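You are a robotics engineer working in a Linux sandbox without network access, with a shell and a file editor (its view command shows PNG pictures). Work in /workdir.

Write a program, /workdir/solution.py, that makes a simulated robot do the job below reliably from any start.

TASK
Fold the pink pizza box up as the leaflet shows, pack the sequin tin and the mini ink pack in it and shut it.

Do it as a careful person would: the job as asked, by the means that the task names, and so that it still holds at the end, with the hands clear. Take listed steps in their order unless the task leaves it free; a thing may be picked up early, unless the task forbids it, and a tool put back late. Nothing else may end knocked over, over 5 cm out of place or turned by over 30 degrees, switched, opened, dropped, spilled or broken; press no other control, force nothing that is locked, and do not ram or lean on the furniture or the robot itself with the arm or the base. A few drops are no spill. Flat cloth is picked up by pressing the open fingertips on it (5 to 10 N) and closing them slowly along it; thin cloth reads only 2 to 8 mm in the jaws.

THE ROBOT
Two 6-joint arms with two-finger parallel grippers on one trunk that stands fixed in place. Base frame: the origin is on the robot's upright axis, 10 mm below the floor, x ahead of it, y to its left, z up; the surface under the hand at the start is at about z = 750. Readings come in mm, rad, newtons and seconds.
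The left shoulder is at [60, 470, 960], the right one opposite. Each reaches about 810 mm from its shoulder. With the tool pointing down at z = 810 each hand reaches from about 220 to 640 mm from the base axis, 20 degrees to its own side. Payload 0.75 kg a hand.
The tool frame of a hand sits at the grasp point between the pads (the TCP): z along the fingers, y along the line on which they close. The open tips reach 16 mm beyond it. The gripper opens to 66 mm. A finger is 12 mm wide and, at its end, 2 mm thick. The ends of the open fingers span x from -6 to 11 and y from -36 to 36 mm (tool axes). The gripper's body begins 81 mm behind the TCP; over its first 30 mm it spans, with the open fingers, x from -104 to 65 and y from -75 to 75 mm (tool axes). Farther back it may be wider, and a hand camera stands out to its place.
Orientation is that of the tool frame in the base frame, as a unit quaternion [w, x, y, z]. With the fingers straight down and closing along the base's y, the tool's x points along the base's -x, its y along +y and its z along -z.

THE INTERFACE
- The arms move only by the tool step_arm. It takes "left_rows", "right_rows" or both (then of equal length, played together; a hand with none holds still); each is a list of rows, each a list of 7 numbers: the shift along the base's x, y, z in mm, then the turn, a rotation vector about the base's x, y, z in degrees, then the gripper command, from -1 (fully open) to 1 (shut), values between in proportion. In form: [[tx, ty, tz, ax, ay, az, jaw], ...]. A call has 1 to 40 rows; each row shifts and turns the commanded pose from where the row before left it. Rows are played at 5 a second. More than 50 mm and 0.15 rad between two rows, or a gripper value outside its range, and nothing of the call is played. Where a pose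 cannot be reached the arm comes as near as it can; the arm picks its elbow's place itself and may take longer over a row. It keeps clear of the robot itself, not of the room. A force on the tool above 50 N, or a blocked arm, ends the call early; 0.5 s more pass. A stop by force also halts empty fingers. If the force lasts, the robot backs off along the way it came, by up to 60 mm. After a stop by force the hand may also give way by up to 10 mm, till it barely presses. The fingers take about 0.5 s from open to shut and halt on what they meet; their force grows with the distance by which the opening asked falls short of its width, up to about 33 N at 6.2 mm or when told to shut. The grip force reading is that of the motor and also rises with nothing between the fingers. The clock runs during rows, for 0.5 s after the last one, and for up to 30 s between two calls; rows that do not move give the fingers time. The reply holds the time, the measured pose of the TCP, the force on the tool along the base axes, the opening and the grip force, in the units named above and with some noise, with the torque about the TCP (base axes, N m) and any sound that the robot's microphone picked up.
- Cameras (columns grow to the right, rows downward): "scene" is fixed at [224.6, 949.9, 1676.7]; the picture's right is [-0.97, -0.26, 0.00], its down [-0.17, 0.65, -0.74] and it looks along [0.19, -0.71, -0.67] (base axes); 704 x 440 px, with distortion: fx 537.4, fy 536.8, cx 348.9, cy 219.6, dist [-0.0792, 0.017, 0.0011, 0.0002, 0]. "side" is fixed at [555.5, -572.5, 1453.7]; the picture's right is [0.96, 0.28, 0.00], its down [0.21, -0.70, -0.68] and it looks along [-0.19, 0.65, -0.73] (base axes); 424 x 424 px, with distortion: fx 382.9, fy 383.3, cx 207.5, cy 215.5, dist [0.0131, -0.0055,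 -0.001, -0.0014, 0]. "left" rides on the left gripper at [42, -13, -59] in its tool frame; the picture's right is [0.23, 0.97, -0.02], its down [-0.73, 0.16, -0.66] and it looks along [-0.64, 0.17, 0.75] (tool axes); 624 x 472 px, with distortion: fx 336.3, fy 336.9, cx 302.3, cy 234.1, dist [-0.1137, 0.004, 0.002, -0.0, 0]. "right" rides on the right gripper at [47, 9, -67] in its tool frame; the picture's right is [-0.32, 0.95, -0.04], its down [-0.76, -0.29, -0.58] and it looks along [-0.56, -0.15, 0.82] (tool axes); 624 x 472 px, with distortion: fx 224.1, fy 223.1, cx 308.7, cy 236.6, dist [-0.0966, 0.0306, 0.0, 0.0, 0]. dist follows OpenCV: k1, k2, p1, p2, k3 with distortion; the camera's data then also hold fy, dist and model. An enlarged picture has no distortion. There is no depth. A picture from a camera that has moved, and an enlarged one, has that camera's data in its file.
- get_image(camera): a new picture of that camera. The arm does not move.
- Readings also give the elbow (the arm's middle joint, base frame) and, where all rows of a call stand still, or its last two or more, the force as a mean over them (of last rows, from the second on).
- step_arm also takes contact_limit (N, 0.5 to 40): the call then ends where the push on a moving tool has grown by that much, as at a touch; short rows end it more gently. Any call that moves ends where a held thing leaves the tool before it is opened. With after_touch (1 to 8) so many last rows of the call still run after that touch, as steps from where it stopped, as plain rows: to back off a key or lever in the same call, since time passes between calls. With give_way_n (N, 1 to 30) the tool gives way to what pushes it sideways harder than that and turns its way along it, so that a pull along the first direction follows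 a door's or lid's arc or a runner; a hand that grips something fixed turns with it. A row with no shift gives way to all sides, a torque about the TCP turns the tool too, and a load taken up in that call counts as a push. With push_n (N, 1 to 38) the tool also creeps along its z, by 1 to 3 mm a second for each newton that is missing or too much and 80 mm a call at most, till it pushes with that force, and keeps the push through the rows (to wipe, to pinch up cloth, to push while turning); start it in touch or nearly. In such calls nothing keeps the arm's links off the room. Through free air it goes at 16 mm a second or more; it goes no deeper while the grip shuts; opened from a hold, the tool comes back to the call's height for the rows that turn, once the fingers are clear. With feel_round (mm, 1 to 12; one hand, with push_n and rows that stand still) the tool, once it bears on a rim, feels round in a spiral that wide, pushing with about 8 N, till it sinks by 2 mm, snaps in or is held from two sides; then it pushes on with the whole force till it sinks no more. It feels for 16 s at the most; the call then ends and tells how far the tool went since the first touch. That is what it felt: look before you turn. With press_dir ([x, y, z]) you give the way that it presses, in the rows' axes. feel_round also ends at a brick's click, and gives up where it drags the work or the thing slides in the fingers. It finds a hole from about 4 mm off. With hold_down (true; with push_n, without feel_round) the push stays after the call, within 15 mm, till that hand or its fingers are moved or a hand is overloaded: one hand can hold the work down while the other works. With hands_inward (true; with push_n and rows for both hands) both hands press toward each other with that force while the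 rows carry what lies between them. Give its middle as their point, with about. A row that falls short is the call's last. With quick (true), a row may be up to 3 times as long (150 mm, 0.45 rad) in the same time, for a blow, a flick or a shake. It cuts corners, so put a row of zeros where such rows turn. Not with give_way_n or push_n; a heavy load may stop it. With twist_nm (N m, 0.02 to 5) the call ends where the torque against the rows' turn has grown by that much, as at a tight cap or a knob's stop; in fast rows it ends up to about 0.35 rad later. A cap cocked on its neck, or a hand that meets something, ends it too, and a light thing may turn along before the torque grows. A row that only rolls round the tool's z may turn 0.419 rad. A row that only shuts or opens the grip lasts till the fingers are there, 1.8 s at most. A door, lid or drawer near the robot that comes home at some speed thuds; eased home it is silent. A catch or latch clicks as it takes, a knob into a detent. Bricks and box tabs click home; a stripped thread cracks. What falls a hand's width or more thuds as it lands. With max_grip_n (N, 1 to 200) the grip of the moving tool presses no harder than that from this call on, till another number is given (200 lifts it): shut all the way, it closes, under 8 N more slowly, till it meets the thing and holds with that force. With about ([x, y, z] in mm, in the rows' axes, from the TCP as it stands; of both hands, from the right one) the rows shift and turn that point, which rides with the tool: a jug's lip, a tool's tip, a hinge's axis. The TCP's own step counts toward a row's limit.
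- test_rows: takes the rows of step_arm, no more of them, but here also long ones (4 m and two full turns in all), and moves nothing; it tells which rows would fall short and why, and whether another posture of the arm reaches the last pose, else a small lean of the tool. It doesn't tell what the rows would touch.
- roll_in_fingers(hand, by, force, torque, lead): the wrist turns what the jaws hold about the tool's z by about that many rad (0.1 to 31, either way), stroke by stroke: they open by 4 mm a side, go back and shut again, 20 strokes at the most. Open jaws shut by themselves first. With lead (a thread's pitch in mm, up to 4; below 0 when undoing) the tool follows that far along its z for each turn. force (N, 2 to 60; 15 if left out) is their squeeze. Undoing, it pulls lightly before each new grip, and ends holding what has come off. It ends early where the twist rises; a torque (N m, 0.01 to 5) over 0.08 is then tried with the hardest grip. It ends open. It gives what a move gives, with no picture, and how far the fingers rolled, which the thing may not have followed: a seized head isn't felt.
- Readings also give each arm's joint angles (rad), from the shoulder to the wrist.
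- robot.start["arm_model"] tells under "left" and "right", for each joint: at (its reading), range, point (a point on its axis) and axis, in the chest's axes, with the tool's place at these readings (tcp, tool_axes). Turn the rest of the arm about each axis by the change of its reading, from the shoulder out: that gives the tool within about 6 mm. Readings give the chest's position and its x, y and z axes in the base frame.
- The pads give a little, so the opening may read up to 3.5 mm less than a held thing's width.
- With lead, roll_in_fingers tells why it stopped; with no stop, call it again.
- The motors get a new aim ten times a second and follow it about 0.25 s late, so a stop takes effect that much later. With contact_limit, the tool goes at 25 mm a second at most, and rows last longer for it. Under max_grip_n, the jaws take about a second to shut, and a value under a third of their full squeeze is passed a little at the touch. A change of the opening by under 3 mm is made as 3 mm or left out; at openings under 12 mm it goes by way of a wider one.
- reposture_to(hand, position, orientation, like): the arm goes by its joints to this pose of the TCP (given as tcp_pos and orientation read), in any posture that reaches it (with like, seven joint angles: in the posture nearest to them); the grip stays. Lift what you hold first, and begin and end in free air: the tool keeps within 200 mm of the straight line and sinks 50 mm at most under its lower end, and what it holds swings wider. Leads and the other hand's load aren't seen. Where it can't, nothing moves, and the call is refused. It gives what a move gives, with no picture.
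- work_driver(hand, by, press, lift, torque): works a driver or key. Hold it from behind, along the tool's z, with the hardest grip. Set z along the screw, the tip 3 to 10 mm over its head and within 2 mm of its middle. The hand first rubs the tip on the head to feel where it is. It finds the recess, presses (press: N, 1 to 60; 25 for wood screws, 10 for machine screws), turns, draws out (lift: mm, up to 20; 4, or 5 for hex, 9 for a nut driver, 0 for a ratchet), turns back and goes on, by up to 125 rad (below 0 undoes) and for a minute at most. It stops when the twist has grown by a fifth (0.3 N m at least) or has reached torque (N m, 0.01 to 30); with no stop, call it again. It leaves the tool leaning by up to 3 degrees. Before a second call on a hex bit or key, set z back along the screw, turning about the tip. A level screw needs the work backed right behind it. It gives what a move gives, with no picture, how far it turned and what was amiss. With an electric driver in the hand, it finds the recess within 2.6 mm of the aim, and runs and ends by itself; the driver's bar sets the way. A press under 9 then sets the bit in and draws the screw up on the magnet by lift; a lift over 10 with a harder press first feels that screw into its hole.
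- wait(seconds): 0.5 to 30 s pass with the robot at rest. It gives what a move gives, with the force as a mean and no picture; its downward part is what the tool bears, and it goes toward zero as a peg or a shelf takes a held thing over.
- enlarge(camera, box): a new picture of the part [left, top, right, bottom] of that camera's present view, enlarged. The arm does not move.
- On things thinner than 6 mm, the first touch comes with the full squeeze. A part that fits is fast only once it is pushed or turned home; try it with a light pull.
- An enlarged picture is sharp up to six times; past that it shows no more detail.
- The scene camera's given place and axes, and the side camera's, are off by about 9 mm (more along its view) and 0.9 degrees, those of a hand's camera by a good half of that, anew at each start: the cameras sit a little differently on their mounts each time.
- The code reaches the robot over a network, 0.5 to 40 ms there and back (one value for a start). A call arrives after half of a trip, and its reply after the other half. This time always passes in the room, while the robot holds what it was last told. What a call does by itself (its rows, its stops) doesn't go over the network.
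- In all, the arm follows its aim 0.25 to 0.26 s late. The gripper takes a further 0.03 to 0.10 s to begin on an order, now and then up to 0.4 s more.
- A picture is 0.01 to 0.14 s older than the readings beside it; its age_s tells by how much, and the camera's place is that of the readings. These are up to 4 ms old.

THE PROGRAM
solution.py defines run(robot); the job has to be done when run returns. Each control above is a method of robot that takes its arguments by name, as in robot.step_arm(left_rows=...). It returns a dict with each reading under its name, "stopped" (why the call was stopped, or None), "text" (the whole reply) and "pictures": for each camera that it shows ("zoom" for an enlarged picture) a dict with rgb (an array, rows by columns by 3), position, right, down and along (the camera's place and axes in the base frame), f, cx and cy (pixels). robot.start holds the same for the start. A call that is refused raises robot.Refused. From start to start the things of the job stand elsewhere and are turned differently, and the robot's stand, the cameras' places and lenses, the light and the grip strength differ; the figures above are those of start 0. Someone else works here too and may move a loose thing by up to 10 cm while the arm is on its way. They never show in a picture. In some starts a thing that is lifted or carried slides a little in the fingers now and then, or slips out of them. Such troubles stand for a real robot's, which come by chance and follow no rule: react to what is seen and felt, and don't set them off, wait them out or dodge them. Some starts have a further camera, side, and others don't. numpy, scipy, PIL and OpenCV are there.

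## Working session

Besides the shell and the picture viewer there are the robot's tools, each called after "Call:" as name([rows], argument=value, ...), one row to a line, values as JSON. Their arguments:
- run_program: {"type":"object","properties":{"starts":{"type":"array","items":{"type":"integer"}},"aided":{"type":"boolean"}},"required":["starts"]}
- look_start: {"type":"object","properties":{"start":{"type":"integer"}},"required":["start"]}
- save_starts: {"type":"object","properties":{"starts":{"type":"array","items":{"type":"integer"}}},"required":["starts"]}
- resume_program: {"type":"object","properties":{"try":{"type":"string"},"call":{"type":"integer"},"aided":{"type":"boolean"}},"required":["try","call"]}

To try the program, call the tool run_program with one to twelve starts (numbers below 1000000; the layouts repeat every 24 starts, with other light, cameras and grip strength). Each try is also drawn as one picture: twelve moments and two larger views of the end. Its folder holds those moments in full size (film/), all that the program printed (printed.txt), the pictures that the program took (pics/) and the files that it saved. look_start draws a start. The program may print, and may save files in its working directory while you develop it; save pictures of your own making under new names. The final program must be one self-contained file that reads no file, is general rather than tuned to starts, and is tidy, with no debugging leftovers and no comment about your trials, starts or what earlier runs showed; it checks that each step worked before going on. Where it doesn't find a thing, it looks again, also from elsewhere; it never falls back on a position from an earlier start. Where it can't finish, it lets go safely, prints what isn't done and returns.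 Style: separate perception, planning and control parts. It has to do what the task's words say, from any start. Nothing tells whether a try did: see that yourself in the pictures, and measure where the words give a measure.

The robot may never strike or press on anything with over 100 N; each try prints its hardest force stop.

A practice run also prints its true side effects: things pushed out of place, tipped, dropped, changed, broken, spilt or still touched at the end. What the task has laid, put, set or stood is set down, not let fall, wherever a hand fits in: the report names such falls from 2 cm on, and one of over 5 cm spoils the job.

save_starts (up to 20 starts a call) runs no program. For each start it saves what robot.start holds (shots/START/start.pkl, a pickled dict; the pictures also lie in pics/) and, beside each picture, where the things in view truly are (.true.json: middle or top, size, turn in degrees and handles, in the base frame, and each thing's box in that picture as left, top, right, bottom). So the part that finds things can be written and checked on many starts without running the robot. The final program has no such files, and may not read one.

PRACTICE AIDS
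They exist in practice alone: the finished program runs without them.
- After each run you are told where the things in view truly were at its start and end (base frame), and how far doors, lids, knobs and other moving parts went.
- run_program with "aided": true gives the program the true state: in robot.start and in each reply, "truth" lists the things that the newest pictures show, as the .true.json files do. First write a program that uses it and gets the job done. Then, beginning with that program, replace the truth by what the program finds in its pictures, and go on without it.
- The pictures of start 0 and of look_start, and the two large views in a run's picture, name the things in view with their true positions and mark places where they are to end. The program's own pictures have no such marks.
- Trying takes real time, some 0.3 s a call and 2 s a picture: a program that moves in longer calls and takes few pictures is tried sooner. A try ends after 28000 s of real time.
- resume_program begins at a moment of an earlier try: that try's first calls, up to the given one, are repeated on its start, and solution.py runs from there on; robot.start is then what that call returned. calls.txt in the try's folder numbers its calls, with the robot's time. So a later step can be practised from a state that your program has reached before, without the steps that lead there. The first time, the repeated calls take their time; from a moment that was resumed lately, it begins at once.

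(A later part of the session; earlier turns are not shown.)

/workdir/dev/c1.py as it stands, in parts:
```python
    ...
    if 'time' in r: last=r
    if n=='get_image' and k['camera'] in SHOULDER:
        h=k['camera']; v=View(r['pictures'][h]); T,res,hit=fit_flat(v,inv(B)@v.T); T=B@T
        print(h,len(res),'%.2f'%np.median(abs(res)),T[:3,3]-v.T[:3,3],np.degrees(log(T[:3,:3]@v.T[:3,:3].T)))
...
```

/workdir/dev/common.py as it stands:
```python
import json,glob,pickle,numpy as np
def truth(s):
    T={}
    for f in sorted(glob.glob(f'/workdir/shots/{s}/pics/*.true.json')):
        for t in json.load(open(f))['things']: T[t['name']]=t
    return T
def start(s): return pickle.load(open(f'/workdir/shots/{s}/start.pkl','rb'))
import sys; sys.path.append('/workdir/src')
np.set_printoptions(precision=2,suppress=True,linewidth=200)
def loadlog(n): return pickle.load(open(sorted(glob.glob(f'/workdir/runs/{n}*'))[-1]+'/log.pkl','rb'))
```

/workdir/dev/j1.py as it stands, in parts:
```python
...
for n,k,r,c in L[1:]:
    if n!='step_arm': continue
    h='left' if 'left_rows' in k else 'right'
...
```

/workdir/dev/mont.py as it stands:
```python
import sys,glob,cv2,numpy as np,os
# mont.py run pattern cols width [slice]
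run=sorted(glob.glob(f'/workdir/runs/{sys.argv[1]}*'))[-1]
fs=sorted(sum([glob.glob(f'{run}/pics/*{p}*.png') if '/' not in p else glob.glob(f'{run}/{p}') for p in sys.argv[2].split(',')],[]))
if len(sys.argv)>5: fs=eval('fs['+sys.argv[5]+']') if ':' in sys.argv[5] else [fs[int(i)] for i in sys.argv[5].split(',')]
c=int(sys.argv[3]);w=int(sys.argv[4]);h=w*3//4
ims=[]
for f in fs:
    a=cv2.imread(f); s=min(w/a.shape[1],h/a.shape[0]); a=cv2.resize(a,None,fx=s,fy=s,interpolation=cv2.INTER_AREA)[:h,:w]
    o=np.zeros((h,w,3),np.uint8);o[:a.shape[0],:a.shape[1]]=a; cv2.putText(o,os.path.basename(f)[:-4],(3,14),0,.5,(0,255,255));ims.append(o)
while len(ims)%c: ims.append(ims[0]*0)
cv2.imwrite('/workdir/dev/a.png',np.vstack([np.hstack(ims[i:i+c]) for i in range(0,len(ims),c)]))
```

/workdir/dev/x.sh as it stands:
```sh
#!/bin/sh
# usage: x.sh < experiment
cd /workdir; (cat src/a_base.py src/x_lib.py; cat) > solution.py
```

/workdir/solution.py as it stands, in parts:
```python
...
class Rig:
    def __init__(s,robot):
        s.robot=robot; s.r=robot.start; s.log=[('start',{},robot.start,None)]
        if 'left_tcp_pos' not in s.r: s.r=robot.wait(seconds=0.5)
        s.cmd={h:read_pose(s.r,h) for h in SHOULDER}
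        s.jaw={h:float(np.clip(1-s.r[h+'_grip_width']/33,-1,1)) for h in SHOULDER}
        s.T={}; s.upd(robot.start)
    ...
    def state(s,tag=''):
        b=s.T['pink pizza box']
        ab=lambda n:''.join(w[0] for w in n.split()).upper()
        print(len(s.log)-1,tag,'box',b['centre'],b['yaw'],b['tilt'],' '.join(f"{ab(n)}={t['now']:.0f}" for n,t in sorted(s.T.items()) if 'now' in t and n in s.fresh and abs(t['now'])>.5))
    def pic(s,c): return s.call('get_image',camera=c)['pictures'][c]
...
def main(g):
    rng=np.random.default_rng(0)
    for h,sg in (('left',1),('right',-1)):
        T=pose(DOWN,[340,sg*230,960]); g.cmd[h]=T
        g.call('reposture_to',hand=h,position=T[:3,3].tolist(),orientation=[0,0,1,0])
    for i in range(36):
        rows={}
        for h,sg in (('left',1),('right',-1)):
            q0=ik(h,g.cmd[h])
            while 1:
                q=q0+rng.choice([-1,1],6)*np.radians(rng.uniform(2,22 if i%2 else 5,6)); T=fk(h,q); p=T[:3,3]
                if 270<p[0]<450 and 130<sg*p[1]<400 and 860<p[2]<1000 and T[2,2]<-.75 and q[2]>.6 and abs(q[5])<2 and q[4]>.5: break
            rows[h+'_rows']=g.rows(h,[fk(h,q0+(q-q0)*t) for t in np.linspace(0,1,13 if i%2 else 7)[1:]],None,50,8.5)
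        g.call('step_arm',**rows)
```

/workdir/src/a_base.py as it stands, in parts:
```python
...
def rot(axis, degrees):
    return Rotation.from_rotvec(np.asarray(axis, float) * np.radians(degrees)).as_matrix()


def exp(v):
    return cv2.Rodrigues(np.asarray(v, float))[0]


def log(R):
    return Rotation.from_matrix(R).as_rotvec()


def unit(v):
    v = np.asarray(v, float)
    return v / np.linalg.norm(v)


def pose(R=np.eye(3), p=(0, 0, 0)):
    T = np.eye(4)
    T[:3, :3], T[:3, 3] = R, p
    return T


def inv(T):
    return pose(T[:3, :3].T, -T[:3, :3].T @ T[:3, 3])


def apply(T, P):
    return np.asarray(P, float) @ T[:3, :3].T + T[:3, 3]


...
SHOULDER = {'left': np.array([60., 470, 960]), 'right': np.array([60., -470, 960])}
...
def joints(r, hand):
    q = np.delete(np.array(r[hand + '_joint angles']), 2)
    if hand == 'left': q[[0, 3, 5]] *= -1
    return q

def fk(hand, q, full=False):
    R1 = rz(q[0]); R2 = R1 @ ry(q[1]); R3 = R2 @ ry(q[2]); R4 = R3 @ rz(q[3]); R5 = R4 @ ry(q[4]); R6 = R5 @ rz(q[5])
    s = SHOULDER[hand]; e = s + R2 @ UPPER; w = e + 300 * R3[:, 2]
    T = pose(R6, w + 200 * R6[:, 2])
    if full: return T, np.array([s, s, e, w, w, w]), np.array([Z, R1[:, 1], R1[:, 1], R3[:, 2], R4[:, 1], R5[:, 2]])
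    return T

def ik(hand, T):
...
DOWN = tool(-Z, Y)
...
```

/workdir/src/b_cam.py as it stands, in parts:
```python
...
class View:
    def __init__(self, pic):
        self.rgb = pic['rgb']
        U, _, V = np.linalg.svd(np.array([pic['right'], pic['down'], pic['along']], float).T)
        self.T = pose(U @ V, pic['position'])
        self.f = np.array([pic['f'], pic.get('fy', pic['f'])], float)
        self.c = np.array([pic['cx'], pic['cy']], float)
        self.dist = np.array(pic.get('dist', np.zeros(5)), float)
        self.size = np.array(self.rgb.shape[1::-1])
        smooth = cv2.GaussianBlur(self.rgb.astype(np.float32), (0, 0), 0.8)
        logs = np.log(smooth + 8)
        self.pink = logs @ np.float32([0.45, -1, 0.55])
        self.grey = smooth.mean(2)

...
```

Call:
run_program(starts=[7,12,18])

```text
start 7: the program ran to its end; ended at 88 s after 38 calls; force stops 0; side effects: none; picture: runs/007_start7/film.png
truly, at the start (base frame, mm): pink pizza box middle [365.0, 43.0, 741.0], turned -3.0 degrees; sequin tin middle [318.0, -362.0, 756.0], turned -56.0 degrees; pink pizza box inside top [365.0, 45.0, 742.0], turned -3.0 degrees; mini ink pack middle [277.0, -282.0, 756.0], turned 89.0 degrees; small project board middle [292.0, -316.0, 744.0], turned 12.0 degrees; pink pizza box left side middle [258.0, 50.0, 741.0], turned to -0.0 degrees (shut 90.0, open 0.0); pink pizza box left front ear middle [253.0, -42.0, 741.0], turned to -0.0 degrees (shut 90.0, open 0.0); pink pizza box front wall middle [359.0, -47.0, 741.0], turned to -0.0 degrees (shut 90.0, open 0.0); pink pizza box left back ear middle [263.0, 139.0, 741.0], turned to 0.0 degrees (shut 90.0, open 0.0); pink pizza box wall top middle [358.0, -76.0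, 741.0], turned to -0.0 degrees (shut 90.0, open 0.0); pink pizza box back wall middle [370.0, 134.0, 741.0], turned to -0.0 degrees (shut 90.0, open 0.0); pink pizza box inner wall middle [356.0, -103.0, 741.0], turned to 0.0 degrees (shut 90.0, open 0.0); pink pizza box right side middle [471.0, 37.0, 741.0], turned to -0.0 degrees (shut 90.0, open 0.0); pink pizza box right front ear middle [466.0, -54.0, 741.0], turned to -0.0 degrees (shut 90.0, open 0.0); pink pizza box left lid wing middle [278.0, 230.0, 741.0], turned to 0.0 degrees (shut 90.0, open 0.0); teal dotty washi roll middle [311.0, -610.0, 747.0], turned -123.0 degrees
truly, at the end (base frame, mm): pink pizza box middle [365.0, 43.0, 741.0], turned -3.0 degrees; sequin tin middle [318.0, -362.0, 756.0], turned -56.0 degrees; pink pizza box inside top [365.0, 45.0, 742.0], turned -3.0 degrees; mini ink pack middle [277.0, -282.0, 756.0], turned 89.0 degrees; small project board middle [292.0, -316.0, 744.0], turned 12.0 degrees; pink pizza box lid flap middle [380.0, 303.0, 741.0], turned to 0.0 degrees (shut 90.0, open 0.0); pink pizza box left lid wing middle [278.0, 230.0, 741.0], turned to 0.0 degrees (shut 90.0, open 0.0); pink pizza box lid middle [375.0, 221.0, 741.0], turned to 0.0 degrees (shut 90.0, open 0.0); purple dotty washi roll middle [225.0, -587.0, 747.0], turned -58.0 degrees; teal dotty washi roll middle [311.0, -610.0, 747.0], turned -123.0 degrees; pink pizza box right lid wing middle [472.0, 218.0, 741.0], turned to 0.0 degrees (shut 90.0, open 0.0); pink pizza box back wall middle [370.0, 134.0, 741.0], turned to -0.0 degrees (shut 90.0, open 0.0); pink pizza box left back ear middle [263.0, 139.0, 741.0], turned to 0.0 degrees (shut 90.0, open 0.0); pink pizza box inner wall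 middle [356.0, -103.0, 741.0], turned to 0.0 degrees (shut 90.0, open 0.0); pink pizza box right back ear middle [476.0, 127.0, 741.0], turned to 0.0 degrees (shut 90.0, open 0.0); pink pizza box wall top middle [358.0, -76.0, 741.0], turned to -0.0 degrees (shut 90.0, open 0.0)
truly, parts that move: pink pizza box left side turns from 90 (shut) to 0 (open) degrees: -0 at the start, -0 to -0 on the way, -0 at the end; pink pizza box left front ear turns from 90 (shut) to 0 (open) degrees: -0 at the start, -0 to -0 on the way, -0 at the end; pink pizza box front wall turns from 90 (shut) to 0 (open) degrees: -0 at the start, -0 to -0 on the way, -0 at the end; pink pizza box left back ear turns from 90 (shut) to 0 (open) degrees: 0 at the start, 0 to 0 on the way, 0 at the end; pink pizza box wall top turns from 90 (shut) to 0 (open) degrees: -0 at the start, -0 to -0 on the way, -0 at the end; pink pizza box back wall turns from 90 (shut) to 0 (open) degrees: -0 at the start, -0 to -0 on the way, -0 at the end; pink pizza box inner wall turns from 90 (shut) to 0 (open) degrees: 0 at the start, 0 to 0 on the way, 0 at the end; pink pizza box right side turns from 90 (shut) to 0 (open) degrees: -0 at the start, -0 to -0 on the way, -0 at the end

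start 12: the program ran to its end; ended at 88 s after 38 calls; force stops 0; side effects: none; picture: runs/007_start12/film.png
truly, at the start (base frame, mm): pink pizza box middle [423.0, 35.0, 745.0], turned 17.0 degrees; sequin tin middle [403.0, -241.0, 760.0], turned -143.0 degrees; pink pizza box inside top [423.0, 36.0, 746.0], turned 17.0 degrees; mini ink pack middle [312.0, -253.0, 761.0], turned 52.0 degrees; small project board middle [362.0, -254.0, 748.0], turned 74.0 degrees; pink pizza box left front ear middle [348.0, -84.0, 745.0], turned to -0.0 degrees (shut 90.0, open 0.0); pink pizza box inner wall middle [466.0, -105.0, 745.0], turned to 0.0 degrees (shut 90.0, open 0.0); pink pizza box wall top middle [458.0, -79.0, 745.0], turned to 0.0 degrees (shut 90.0, open 0.0); pink pizza box front wall middle [450.0, -52.0, 745.0], turned to -0.0 degrees (shut 90.0, open 0.0); pink pizza box left side middle [321.0, 4.0, 745.0], turned to -0.0 degrees (shut 90.0, open 0.0); pink pizza box left back ear middle [294.0, 90.0, 745.0], turned to 0.0 degrees (shut 90.0, open 0.0); pink pizza box back wall middle [396.0, 122.0, 745.0], turned to -0.0 degrees (shut 90.0, open 0.0); pink pizza box left lid wing middle [277.0, 180.0, 745.0], turned to 0.0 degrees (shut 90.0, open 0.0); pink pizza box right front ear middle [552.0, -21.0, 745.0], turned to -0.0 degrees (shut 90.0, open 0.0); pink pizza box lid middle [371.0, 205.0, 745.0], turned to -0.0 degrees (shut 90.0, open 0.0); pink pizza box right side middle [525.0, 67.0, 745.0], turned to -0.0 degrees (shut 90.0, open 0.0)
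truly, at the end (base frame, mm): pink pizza box middle [423.0, 35.0, 745.0], turned 17.0 degrees; sequin tin middle [403.0, -241.0, 760.0], turned -143.0 degrees; pink pizza box inside top [423.0, 36.0, 746.0], turned 17.0 degrees; mini ink pack middle [312.0, -253.0, 761.0], turned 52.0 degrees; small project board middle [362.0, -254.0, 748.0], turned 74.0 degrees; pink pizza box lid flap middle [346.0, 284.0, 745.0], turned to 0.0 degrees (shut 90.0, open 0.0); pink pizza box lid middle [371.0, 205.0, 745.0], turned to -0.0 degrees (shut 90.0, open 0.0); pink pizza box left lid wing middle [277.0, 180.0, 745.0], turned to 0.0 degrees (shut 90.0, open 0.0); pink pizza box right lid wing middle [462.0, 237.0, 745.0], turned to 0.0 degrees (shut 90.0, open 0.0); purple dotty washi roll middle [247.0, -622.0, 751.0], turned -58.0 degrees; teal dotty washi roll middle [352.0, -642.0, 751.0], turned -92.0 degrees; pink pizza box back wall middle [396.0, 122.0, 745.0], turned to -0.0 degrees (shut 90.0, open 0.0); pink pizza box left back ear middle [294.0, 90.0, 745.0], turned to 0.0 degrees (shut 90.0, open 0.0); pink pizza box right back ear middle [498.0, 153.0, 745.0], turned to 0.0 degrees (shut 90.0, open 0.0); pink pizza box left front ear middle [348.0, -84.0, 745.0], turned to -0.0 degrees (shut 90.0, open 0.0); pink pizza box inner wall middle [466.0, -105.0, 745.0], turned to 0.0 degrees (shut 90.0, open 0.0)
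truly, parts that move: pink pizza box left front ear turns from 90 (shut) to 0 (open) degrees: -0 at the start, -0 to -0 on the way, -0 at the end; pink pizza box inner wall turns from 90 (shut) to 0 (open) degrees: 0 at the start, 0 to 0 on the way, 0 at the end; pink pizza box wall top turns from 90 (shut) to 0 (open) degrees: 0 at the start, 0 to 0 on the way, 0 at the end; pink pizza box front wall turns from 90 (shut) to 0 (open) degrees: -0 at the start, -0 to -0 on the way, -0 at the end; pink pizza box left side turns from 90 (shut) to 0 (open) degrees: -0 at the start, -0 to -0 on the way, -0 at the end; pink pizza box left back ear turns from 90 (shut) to 0 (open) degrees: 0 at the start, 0 to 0 on the way, 0 at the end; pink pizza box back wall turns from 90 (shut) to 0 (open) degrees: -0 at the start, -0 to -0 on the way, -0 at the end; pink pizza box left lid wing turns from 90 (shut) to 0 (open) degrees: 0 at the start, 0 to 0 on the way, 0 at the end

start 18: the program ran to its end; ended at 87 s after 38 calls; force stops 0; side effects: none; picture: runs/007_start18/film.png
truly, at the start (base frame, mm): pink pizza box middle [453.0, -5.0, 746.0], turned 5.0 degrees; sequin tin middle [440.0, -311.0, 762.0], turned -104.0 degrees; pink pizza box inside top [453.0, -4.0, 747.0], turned 5.0 degrees; mini ink pack middle [393.0, -227.0, 763.0], turned -105.0 degrees; pink pizza box left side middle [346.0, -15.0, 746.0], turned to 0.0 degrees (shut 90.0, open 0.0); pink pizza box left back ear middle [338.0, 75.0, 746.0], turned to 0.0 degrees (shut 90.0, open 0.0); pink pizza box back wall middle [445.0, 85.0, 746.0], turned to 0.0 degrees (shut 90.0, open 0.0); pink pizza box left front ear middle [355.0, -106.0, 746.0], turned to -0.0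 degrees (shut 90.0, open 0.0); pink pizza box left lid wing middle [340.0, 166.0, 746.0], turned to 0.0 degrees (shut 90.0, open 0.0); pink pizza box front wall middle [461.0, -96.0, 746.0], turned to -0.0 degrees (shut 90.0, open 0.0); pink pizza box lid middle [437.0, 172.0, 746.0], turned to -0.0 degrees (shut 90.0, open 0.0); pink pizza box wall top middle [463.0, -124.0, 746.0], turned to -0.0 degrees (shut 90.0, open 0.0); pink pizza box right side middle [559.0, 4.0, 746.0], turned to -0.0 degrees (shut 90.0, open 0.0); pink pizza box inner wall middle [466.0, -152.0, 746.0], turned to 0.0 degrees (shut 90.0, open 0.0); pink pizza box right back ear middle [551.0, 94.0, 746.0], turned to -0.0 degrees (shut 90.0, open 0.0); small project board middle [415.0, -263.0, 750.0], turned 30.0 degrees
truly, at the end (base frame, mm): pink pizza box middle [453.0, -5.0, 746.0], turned 5.0 degrees; sequin tin middle [440.0, -311.0, 762.0], turned -104.0 degrees; pink pizza box inside top [453.0, -4.0, 747.0], turned 5.0 degrees; mini ink pack middle [393.0, -227.0, 763.0], turned -105.0 degrees; purple dotty washi roll middle [285.0, -542.0, 753.0], turned -66.0 degrees; small project board middle [415.0, -263.0, 750.0], turned 30.0 degrees; pink pizza box lid flap middle [429.0, 254.0, 746.0], turned to 0.0 degrees (shut 90.0, open 0.0); teal dotty washi roll middle [401.0, -568.0, 753.0], turned -115.0 degrees; pink pizza box left lid wing middle [340.0, 166.0, 746.0], turned to 0.0 degrees (shut 90.0, open 0.0); green dotty washi roll middle [313.0, -629.0, 753.0], turned 142.0 degrees; pink pizza box lid middle [437.0, 172.0, 746.0], turned to -0.0 degrees (shut 90.0, open 0.0); pink pizza box left front ear middle [355.0, -106.0, 746.0], turned to -0.0 degrees (shut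 90.0, open 0.0); pink pizza box inner wall middle [466.0, -152.0, 746.0], turned to 0.0 degrees (shut 90.0, open 0.0); pink pizza box right lid wing middle [533.0, 184.0, 746.0], turned to 0.0 degrees (shut 90.0, open 0.0); pink pizza box wall top middle [463.0, -124.0, 746.0], turned to -0.0 degrees (shut 90.0, open 0.0); pink pizza box left back ear middle [338.0, 75.0, 746.0], turned to 0.0 degrees (shut 90.0, open 0.0)
truly, parts that move: pink pizza box left side turns from 90 (shut) to 0 (open) degrees: 0 at the start, 0 to 0 on the way, 0 at the end; pink pizza box left back ear turns from 90 (shut) to 0 (open) degrees: 0 at the start, 0 to 0 on the way, 0 at the end; pink pizza box back wall turns from 90 (shut) to 0 (open) degrees: 0 at the start, 0 to 0 on the way, 0 at the end; pink pizza box left front ear turns from 90 (shut) to 0 (open) degrees: -0 at the start, -0 to -0 on the way, -0 at the end; pink pizza box left lid wing turns from 90 (shut) to 0 (open) degrees: 0 at the start, 0 to 0 on the way, 0 at the end; pink pizza box front wall turns from 90 (shut) to 0 (open) degrees: -0 at the start, -0 to -0 on the way, -0 at the end; pink pizza box lid turns from 90 (shut) to 0 (open) degrees: -0 at the start, -0 to -0 on the way, -0 at the end; pink pizza box wall top turns from 90 (shut) to 0 (open) degrees: -0 at the start, -0 to -0 on the way, -0 at the end
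```

```bash
cd /workdir/dev && cat >> ../src/a_base.py <<'E'

def grav(h,q):
    T,P,A=fk(h,q,True); w=P[3]; e=P[2]; s=P[0]
    M=[(1,(s+e)/2,.8),(2,(e+w)/2,.75),(5,w+T[:3,2]*90-T[:3,0]*12,.75)]
    return np.array([sum(np.cross(c-P[j],[0,0,-9.81*m])@A[j]/1000 for k,c,m in M if k>=j) for j in range(6)])
E
cat > j3.py <<'E'
from common import *; from a_base import *
for run in ('007','008','009'):
  L=loadlog(run)
  for h in SHOULDER:
    Q=np.array([joints(l[2],h) for l in L[2:]]); C=np.array([ik(h,l[3][h]) for l in L[2:]])
    S=np.sign(np.diff(C,axis=0)); E=np.degrees(C-Q)[1:]; G=np.array([grav(h,q) for q in Q[1:]]); M=abs(np.diff(Q,axis=0))>np.radians(.5)
    o=''
    for j in range(6):
        m=M[:,j]; A=np.c_[S[:,j],np.ones(len(S))]
        if j in(1,): A=np.c_[A,S[:,j]*(G[:,j]-6),G[:,j]-6]
        if j in(3,4): A=np.c_[A,G[:,j]]
        x=np.linalg.lstsq(A[m],E[m,j],rcond=None)[0]; o+=f' {x}~{(A@x-E[:,j])[m].std():.2f}'
    print(run,h[0],o)
E
python3 j3.py
```

```text
007 l  [0.19 0.01]~0.13 [ 1.06 -1.26  0.12 -0.2 ]~0.13 [ 0.52 -0.38]~0.15 [ 0.14 -0.23 -2.31]~0.17 [ 0.29  0.04 -0.29]~0.18 [ 0.16 -0.03]~0.23
007 r  [0.19 0.04]~0.09 [ 1.16 -1.23  0.15 -0.15]~0.14 [ 0.45 -0.44]~0.20 [ 0.22 -0.02 -0.68]~0.12 [ 0.26  0.04 -0.24]~0.14 [0.2  0.03]~0.11Traceback (most recent call last):
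  File "/workdir/dev/j3.py", line 3, in <module>
    L=loadlog(run)
  File "/workdir/dev/common.py", line 10, in loadlog
    def loadlog(n): return pickle.load(open(sorted(glob.glob(f'/workdir/runs/{n}*'))[-1]+'/log.pkl','rb'))
                                            ~~~~~~~~~~~~~~~~~~~~~~~~~~~~~~~~~~~~~~~~^^^^
IndexError: list index out of range
```

```bash
cd /workdir/dev && sed -i "s/('007','008','009')/('007_start7','007_start12','007_start18')/; s/if j in(1,): A=.*/if j==1: A=np.c_[A,S[:,j]*(G[:,j]-6),G[:,j]-6]\n        if j==2: A=np.c_[A,G[:,j]-3]/" j3.py && python3 j3.py
```

```text
007_start7 l  [0.19 0.01]~0.13 [ 1.06 -1.26  0.12 -0.2 ]~0.13 [ 0.52 -0.38 -0.23]~0.14 [ 0.14 -0.23 -2.31]~0.17 [ 0.29  0.04 -0.29]~0.18 [ 0.16 -0.03]~0.23
007_start7 r  [0.19 0.04]~0.09 [ 1.16 -1.23  0.15 -0.15]~0.14 [ 0.45 -0.44 -0.02]~0.20 [ 0.22 -0.02 -0.68]~0.12 [ 0.26  0.04 -0.24]~0.14 [0.2  0.03]~0.11
007_start12 l  [ 0.19 -0.04]~0.10 [ 1.15 -1.23  0.1  -0.19]~0.09 [ 0.47 -0.42 -0.08]~0.14 [ 0.11 -0.08 -1.72]~0.15 [ 0.25  0.11 -0.3 ]~0.19 [ 0.16 -0.07]~0.23
007_start12 r  [ 0.14 -0.  ]~0.08 [ 1.11 -1.26  0.12 -0.16]~0.12 [ 0.44 -0.45 -0.14]~0.16 [ 0.21  0.   -0.71]~0.10 [ 0.28  0.02 -0.61]~0.17 [0.22 0.01]~0.12
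007_start18 l  [ 0.18 -0.02]~0.11 [ 1.05 -1.25  0.09 -0.21]~0.11 [ 0.55 -0.42  0.06]~0.11 [ 0.12 -0.11 -1.31]~0.14 [ 0.24  0.09 -0.51]~0.14 [ 0.2  -0.01]~0.19
007_start18 r  [0.18 0.03]~0.08 [ 1.1  -1.26  0.11 -0.14]~0.12 [ 0.54 -0.43  0.05]~0.17 [ 0.18 -0.03 -0.88]~0.11 [ 0.35  0.07 -0.38]~0.17 [0.19 0.02]~0.11
```

```bash
cd /workdir
cat > src/x_lib.py <<'E'
import pickle,glob
np.set_printoptions(precision=1,suppress=True,linewidth=200)
OFF={'left':np.radians([0.2,0.24,-0.33,1.4,1.97,-2.23]),'right':np.radians([1.35,0.09,-0.51,1.1,-3.41,-3.22])}
RESUME=None
_print=print; QUIET=[False]
def print(*a):
    if not QUIET[0]: _print(*a)
def fric(h,q):
    g=grav(h,q)
    return np.radians([.18,1.1+.115*(g[1]-6),.5,.17,.28,.19]),np.radians([0,-1.25-.18*(g[1]-6),-.42,-.8*g[3],.06-.4*g[4],0])
KP=np.array([150,265,227,30,60,30.])
class Rig:
    def __init__(s,robot):
        s.robot=robot; s.old=[]
        if RESUME: s.old=pickle.load(open(glob.glob(f'/workdir/runs/{RESUME[0]}*/log.pkl')[0],'rb'))[:RESUME[1]+1]; QUIET[0]=True
        s.r=s.old[0][2] if RESUME else robot.start; s.log=[('start',{},s.r,None)]
        s.cams={c:p for c,p in s.r['pictures'].items() if c not in SHOULDER}
        s.cmd={}; s.want={}; s.q={}; s.dir={}
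        s.jaw={h:-1 for h in SHOULDER}
        s.T={}; s.upd(s.r)
        for h,sg in (('left',1),('right',-1)):
            T=pose(DOWN,[340,sg*230,980]); s.cmd[h]=T
            s.call('reposture_to',hand=h,position=T[:3,3].tolist(),orientation=[0,0,1,0])
            s.q[h]=joints(s.r,h); s.want[h]=s.meas(h); s.dir[h]=np.zeros(6)
    def upd(s,r):
        s.fresh=[]
        for t in r.get('truth',[]): n=t['name'].replace('pink pizza box ',''); s.T[n]=t; s.fresh.append(n)
    def call(s,n,**k):
        if len(s.log)<len(s.old): r=s.old[len(s.log)][2]; assert s.old[len(s.log)][0]==n
        else: QUIET[0]=False; r=getattr(s.robot,n)(**k)
        s.upd(r)
        if 'left_tcp_pos' in r: s.r=r
        if r['stopped']: print('STOPPED',r['stopped'])
        for key in r:
            if 'sound' in key or 'heard' in key: print(key,r[key])
        s.log.append((n,k,r,{h:s.cmd[h].copy() for h in s.cmd})); return r
    def meas(s,h):
        "true pose of tip frame"
        return fk(h,joints(s.r,h)+OFF[h])@pose(p=[0,0,16])
    def rows(s,h,path,jaw,v,w):
        rows=[]
        if jaw is not None: s.jaw[h]=1-jaw/33
        for T in path:
            C=s.want[h]; dp=T[:3,3]-C[:3,3]; dr=log(T[:3,:3]@C[:3,:3].T)
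            n=int(np.ceil(max(np.linalg.norm(dp)/v,np.degrees(np.linalg.norm(dr))/w,1e-6)))
            for t in np.arange(1,n+1)/n:
                W=pose(exp(dr*t)@C[:3,:3],C[:3,3]+dp*t); q=ik(h,W@pose(p=[0,0,-16]))
                if q is None: raise Exception(f'UNREACHABLE {h} {W[:3,3]}')
                alt=q*[1,1,1,1,-1,1]+[0,0,0,np.pi,0,np.pi]; alt[3:]=(alt[3:]+np.pi)%(2*np.pi)-np.pi
                q=min((q,alt),key=lambda a:abs(a-s.q[h]).sum())-OFF[h]
                if abs(q-s.q[h]).max()>.6 or abs(q[[3,5]]).max()>3.03 or q[4]>2.19 or q[1]>1.22: print('JOINT',h,np.degrees(q))
                s.dir[h]=np.clip(s.dir[h]+(q-s.q[h])/np.radians(.06),-1,1); s.q[h]=q
                band,bias=fric(h,q); K=fk(h,q+bias+band*s.dir[h])
                d=np.r_[K[:3,3]-s.cmd[h][:3,3],np.degrees(log(K[:3,:3]@s.cmd[h][:3,:3].T))]; s.cmd[h]=K
                m=int(np.ceil(max(np.linalg.norm(d[:3])/49,np.linalg.norm(d[3:])/8.5,1e-6)))
                rows+=[[*map(float,d/m),s.jaw[h]]]*m
            s.want[h]=T.copy()
        return rows
    def go(s,h,path,jaw=None,v=25,w=6,**k):
        if isinstance(path,np.ndarray): path=[path]
        rows=s.rows(h,path,jaw,v,w)
        for i in range(0,len(rows),40): r=s.call('step_arm',**{h+'_rows':rows[i:i+40]},**k)
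        return r
    def by(s,h,d,**k): return s.go(h,pose(p=d)@s.want[h],**k)
    def show(s,h,tag='',B=None):
        M=s.meas(h);C=s.want[h]; B=s.box() if B is None else B
        b=s.T['pink pizza box']; ab=lambda n:''.join(w[0] for w in n.split()).upper()
        f=lambda a:' '.join('%.0f'%x for x in a); f1=lambda a:' '.join('%.1f'%x for x in a)
        print(len(s.log)-1,tag,h[0],f1(apply(inv(B),M[:3,3])),'e',f1(B[:3,:3].T@(M[:3,3]-C[:3,3])),'F',f(s.r[h+'_force']),'w%.0f'%s.r[h+'_grip_width'],
          'box',f([*b['centre'],b['yaw'],b['tilt']]),' '.join(f"{ab(n)}={t['now']:.0f}" for n,t in sorted(s.T.items()) if 'now' in t and n in s.fresh and abs(t['now'])>.5))
    def pic(s,c): return s.call('get_image',camera=c)['pictures'][c]
    def zoom(s,c,p,r):
        P=s.cams[c]
        d=np.array([P['right'],P['down'],P['along']])@(np.array(p)-P['position']); u=d[:2]/d[2]; u=u*(1+P['dist'][0]*u@u)*P['f']+[P['cx'],P['cy']]; k=r*P['f']/d[2]
        H,W=P['rgb'].shape[:2]; a=k*W/H
        return s.call('enlarge',camera=c,box=[int(max(0,u[0]-a)),int(max(0,u[1]-k)),int(min(W,u[0]+a)),int(min(H,u[1]+k))])['pictures']['zoom']
    def box(s):
        b=s.T['pink pizza box']; return pose(rot(Z,b['yaw']),[*b['centre'][:2],740.2])
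def run(robot):
    g=Rig(robot)
    try: main(g)
    finally: pickle.dump(g.log,open('log.pkl','wb'))
L,R_='left','right'
def att(yaw,lean=0,toward=0):
    "tool leaning (its top) by lean degrees toward azimuth; yaw 0: camera side at -x"
    return rot(rot(Z,toward)@Y,lean)@rot(Z,yaw)@DOWN
E
cat > dev/e1.py <<'E'
def main(g):
    B=g.box()
    # finger shape: right camera looks at the left hand
    g.go(R_,pose(att(90,50,-90),[340,-60,880]))
    for yaw,jaw in ((0,66),(-90,66),(-90,0),(-45,66)):
        g.go(L,[pose(att(yaw),[340,110,850])]*4,jaw=jaw); g.call('enlarge',camera='right',box=[130,60,500,340])
    g.go(L,B@pose(att(0,15,90),[0,150,120]),jaw=66)
    # right holds
    A=att(90,30,-110)
    g.go(R_,[B@pose(A,[-20,-45,40]),B@pose(A,[-20,-45,8])],jaw=0); g.show(R_)
    g.by(R_,[0,0,-18],v=6); g.show(R_)
    # left: +y finger's pad toward the far side's edge
    A=att(-90,15,0)
    A=rot(X,-15)@A
    def F(x,z,y=50): return B@pose(A,[x,y,z])@pose(p=[0,-33,0])
    g.go(L,[F(145,60,80),F(145,10)]); g.show(L)
    g.go(L,F(145,-2),v=4); g.show(L); g.pic(L)
    for x in (137,134,131,128):
        g.go(L,F(x,-2),v=2); g.show(L)
    g.pic(L)
    for a in (5,10,20,40,60):
        g.go(L,F(81+47*np.cos(np.radians(a)),47*np.sin(np.radians(a))),v=3); g.show(L)
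    g.pic(L)
E
dev/x.sh < dev/e1.py
```

```text
(no output)
```

Call:
run_program(starts=[7], aided=true)

```text
start 7: the program ran to its end; ended at 40 s after 28 calls; force stops 0; side effects: swap box is still touched; picture: runs/008_start7/film.png
truly, at the start (base frame, mm): pink pizza box middle [365.0, 43.0, 741.0], turned -3.0 degrees; sequin tin middle [318.0, -362.0, 756.0], turned -56.0 degrees; pink pizza box inside top [365.0, 45.0, 742.0], turned -3.0 degrees; mini ink pack middle [277.0, -282.0, 756.0], turned 89.0 degrees; small project board middle [292.0, -316.0, 744.0], turned 12.0 degrees; pink pizza box left side middle [258.0, 50.0, 741.0], turned to -0.0 degrees (shut 90.0, open 0.0); pink pizza box left front ear middle [253.0, -42.0, 741.0], turned to -0.0 degrees (shut 90.0, open 0.0); pink pizza box front wall middle [359.0, -47.0, 741.0], turned to -0.0 degrees (shut 90.0, open 0.0); pink pizza box left back ear middle [263.0, 139.0, 741.0], turned to 0.0 degrees (shut 90.0, open 0.0); pink pizza box wall top middle [358.0, -76.0, 741.0], turned to -0.0 degrees (shut 90.0, open 0.0); pink pizza box back wall middle [370.0, 134.0, 741.0], turned to -0.0 degrees (shut 90.0, open 0.0); pink pizza box inner wall middle [356.0, -103.0, 741.0], turned to 0.0 degrees (shut 90.0, open 0.0); pink pizza box right side middle [471.0, 37.0, 741.0], turned to -0.0 degrees (shut 90.0, open 0.0); pink pizza box right front ear middle [466.0, -54.0, 741.0], turned to -0.0 degrees (shut 90.0, open 0.0); pink pizza box left lid wing middle [278.0, 230.0, 741.0], turned to 0.0 degrees (shut 90.0, open 0.0); teal dotty washi roll middle [311.0, -610.0, 747.0], turned -123.0 degrees
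truly, at the end (base frame, mm): pink pizza box middle [366.0, 55.0, 741.0], turned 1.0 degrees; sequin tin middle [318.0, -362.0, 756.0], turned -56.0 degrees; pink pizza box inside top [366.0, 56.0, 742.0], turned 1.0 degrees; mini ink pack middle [277.0, -282.0, 756.0], turned 89.0 degrees; pink pizza box front wall middle [367.0, -36.0, 741.0], turned to 0.0 degrees (shut 90.0, open 0.0); pink pizza box wall top middle [368.0, -64.0, 741.0], turned to -0.0 degrees (shut 90.0, open 0.0); pink pizza box right side middle [473.0, 57.0, 741.0], turned to 0.2 degrees (shut 90.0, open 0.0); pink pizza box left front ear middle [261.0, -38.0, 741.0], turned to 0.0 degrees (shut 90.0, open 0.0); pink pizza box right back ear middle [471.0, 147.0, 741.0], turned to -0.0 degrees (shut 90.0, open 0.0); pink pizza box inner wall middle [368.0, -92.0, 741.0], turned to -0.0 degrees (shut 90.0, open 0.0); pink pizza box left side middle [259.0, 53.0, 741.0], turned to 0.0 degrees (shut 90.0, open 0.0); pink pizza box back wall middle [364.0, 146.0, 741.0], turned to -0.0 degrees (shut 90.0, open 0.0); pink pizza box right front ear middle [474.0, -35.0, 741.0], turned to 0.0 degrees (shut 90.0, open 0.0); pink pizza box right lid wing middle [460.0, 238.0, 741.0], turned to 0.0 degrees (shut 90.0, open 0.0); pink pizza box left back ear middle [257.0, 143.0, 741.0], turned to -0.0 degrees (shut 90.0, open 0.0); pink pizza box lid middle [363.0, 232.0, 741.0], turned to 0.0 degrees (shut 90.0, open 0.0)
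truly, parts that move: pink pizza box left side turns from 90 (shut) to 0 (open) degrees: -0 at the start, -0 to -0 on the way, 0 at the end; pink pizza box left front ear turns from 90 (shut) to 0 (open) degrees: -0 at the start, -0 to -0 on the way, 0 at the end; pink pizza box front wall turns from 90 (shut) to 0 (open) degrees: -0 at the start, -0 to -0 on the way, 0 at the end; pink pizza box left back ear turns from 90 (shut) to 0 (open) degrees: 0 at the start, 0 to 0 on the way, -0 at the end; pink pizza box wall top turns from 90 (shut) to 0 (open) degrees: -0 at the start, -0 to -0 on the way, -0 at the end; pink pizza box back wall turns from 90 (shut) to 0 (open) degrees: -0 at the start, -0 to -0 on the way, -0 at the end; pink pizza box inner wall turns from 90 (shut) to 0 (open) degrees: 0 at the start, 0 to 0 on the way, -0 at the end; pink pizza box right side turns from 90 (shut) to 0 (open) degrees: -0 at the start, -0 to 0.2 on the way, 0.2 at the end
13  r -20.3 -43.6 8.9 e -0.3 1.4 0.9 F -5 -8 6 w0 box 365 43 741 -3 0 
14  r -19.6 -44.2 6.0 e 4.9 11.0 16.0 F -4 -5 15 w0 box 370 53 741 -3 0 
15  l 106.9 42.5 18.2 e -1.8 0.5 -0.1 F -15 12 3 w66 box 370 53 741 -3 0 
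16  l 108.3 40.0 10.8 e -0.3 -1.9 4.6 F -17 12 8 w65 box 370 53 741 -3 0 
18  l 102.0 40.9 10.7 e 1.3 -1.1 4.5 F 19 -12 -4 w66 box 370 53 741 -3 0 
19  l 99.8 41.2 9.8 e 2.2 -0.7 3.6 F 19 -12 -2 w66 box 370 53 741 -3 0 
20  l 98.6 40.9 11.2 e 3.9 -1.0 4.9 F 18 -13 -3 w66 box 370 53 741 -3 0 
21  l 98.8 37.6 9.8 e 3.7 -0.2 3.6 F 18 -12 -4 w66 box 368 54 741 -1 0 
23  l 96.9 33.3 12.8 e -1.2 -0.1 0.5 F 16 -11 -6 w66 box 366 55 741 1 0 
24  l 96.3 34.1 15.7 e -1.3 0.6 -0.8 F 8 -5 -5 w66 box 366 55 741 1 0 
25  l 96.3 32.5 27.2 e 0.8 -1.1 2.8 F 15 -10 -5 w66 box 366 55 741 1 0 
26  l 87.9 33.0 39.9 e 0.6 -1.2 1.5 F 17 -11 -4 w66 box 366 55 741 1 0 
27  l 75.3 34.3 51.2 e 0.4 -0.7 2.3 F 15 -11 -4 w66 box 366 55 741 1 0
```

```bash
cd /workdir && python3 dev/mont.py 008 zoom,left 4 480 1:
```

```text
(no output)
```

View /workdir/dev/a.png

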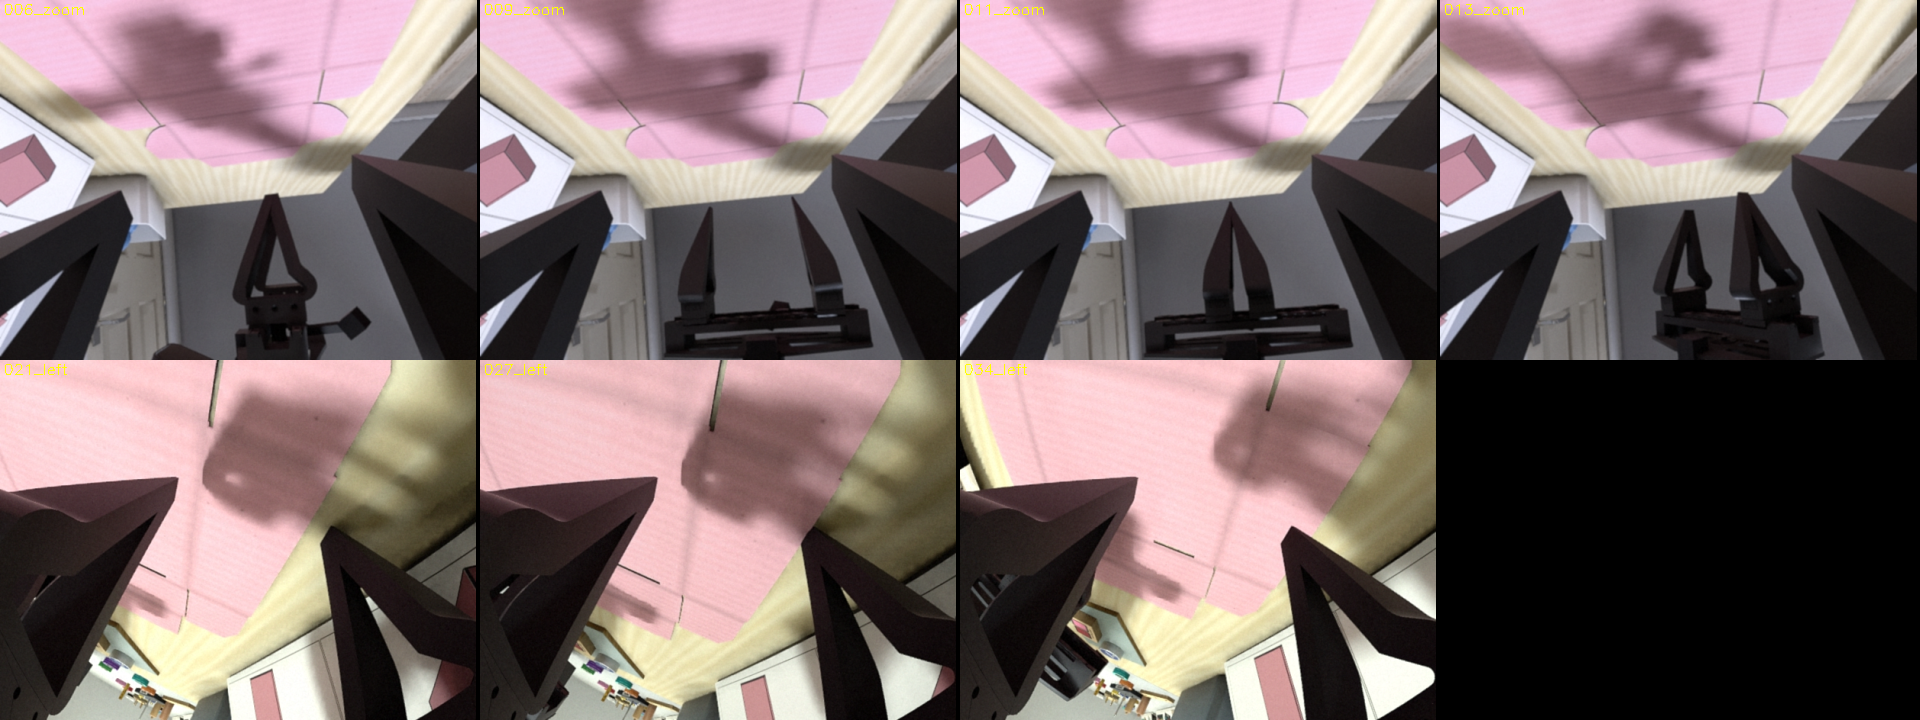

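```bash
cd /workdir/dev && cat > j4.py <<'E'
from common import *; from a_base import *
for run in ('007_start7','007_start12','007_start18'):
  L=loadlog(run)
  for h in SHOULDER:
    A=[];b=[];A2=[];b2=[]
    for l in L[3:]:
        q=joints(l[2],h); e=ik(h,l[3][h])-q; T,P,Ax=fk(h,q,True); g=grav(h,q)
        J=np.vstack([np.cross(Ax,T[:3,3]-P).T/1000,Ax.T]); M=np.linalg.inv(J.T)
        a=np.c_[M*e,M*g,M]; A+=list(a[:3]); b+=l[2][h+'_force']; A2+=list(a[3:]); b2+=l[2][h+'_ft_torque']
    A=np.array(A);x=np.linalg.lstsq(A,b,rcond=1e-6)[0]; print(run,h,x[:6],np.std(A@x-b),np.std(b))
E
python3 j4.py
```

```text
007_start7 left [ -42.35  -90.85 -145.77   41.54  -22.28    5.46] 1.4412030407224976 5.293076915869577
007_start7 right [ -44.84  -80.87 -144.63  -11.17   80.89    1.58] 2.0923762234082295 7.272426408775564
007_start12 left [ -48.84  -91.73 -157.77   22.34   -9.7    19.32] 1.2495158785325426 5.526838976673201
007_start12 right [ -42.4   -97.95 -146.49   16.25   16.64    3.27] 1.8610897161139437 7.264536772088881
007_start18 left [ -26.01  -83.99 -150.5   -18.92  -23.54    4.83] 1.144782990286666 5.366634316672684
007_start18 right [ -47.65 -102.63 -140.51  -61.36   29.57    3.42] 1.8751974142290622 7.874471861576841
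```

```bash
cd /workdir && dev/x.sh <<'E'
def main(g):
    B=g.box()
    p=np.array([440,400,740.]); rad=unit([380,-70,0]); tan=np.cross(Z,rad)
    g.go(L,[pose(att(0),p+[-40,-40,120]),pose(att(0),p+[0,0,10])],jaw=0)
    g.by(L,[0,0,-12],v=4)
    def raw(d): 
        g.cmd[L]=pose(p=d)@g.cmd[L]; g.call('step_arm',left_rows=[[*map(float,d),0,0,0,1]])
        q=joints(g.r,L); T,P,Ax=fk(L,q,True); F=np.array(g.r['left_force']); J=np.cross(Ax,apply(T,[0,0,16])-P)/1000
        M=np.array([rad,tan,Z])
        print(M@(g.cmd[L][:3,3]-p),M@(T[:3,3]-p),'F',M@F,'e',np.degrees(ik(L,g.cmd[L])-q),'tau',-J@F)
    for i in range(3): raw(-6*Z)
    for s in (1,1,1,-1,-1,-1,-1,-1,-1,1,1,1): raw(s*6*tan)
    for s in (1,1,-1,-1,-1,-1,1,1): raw(s*4*rad)
E
```

```text
(no output)
```

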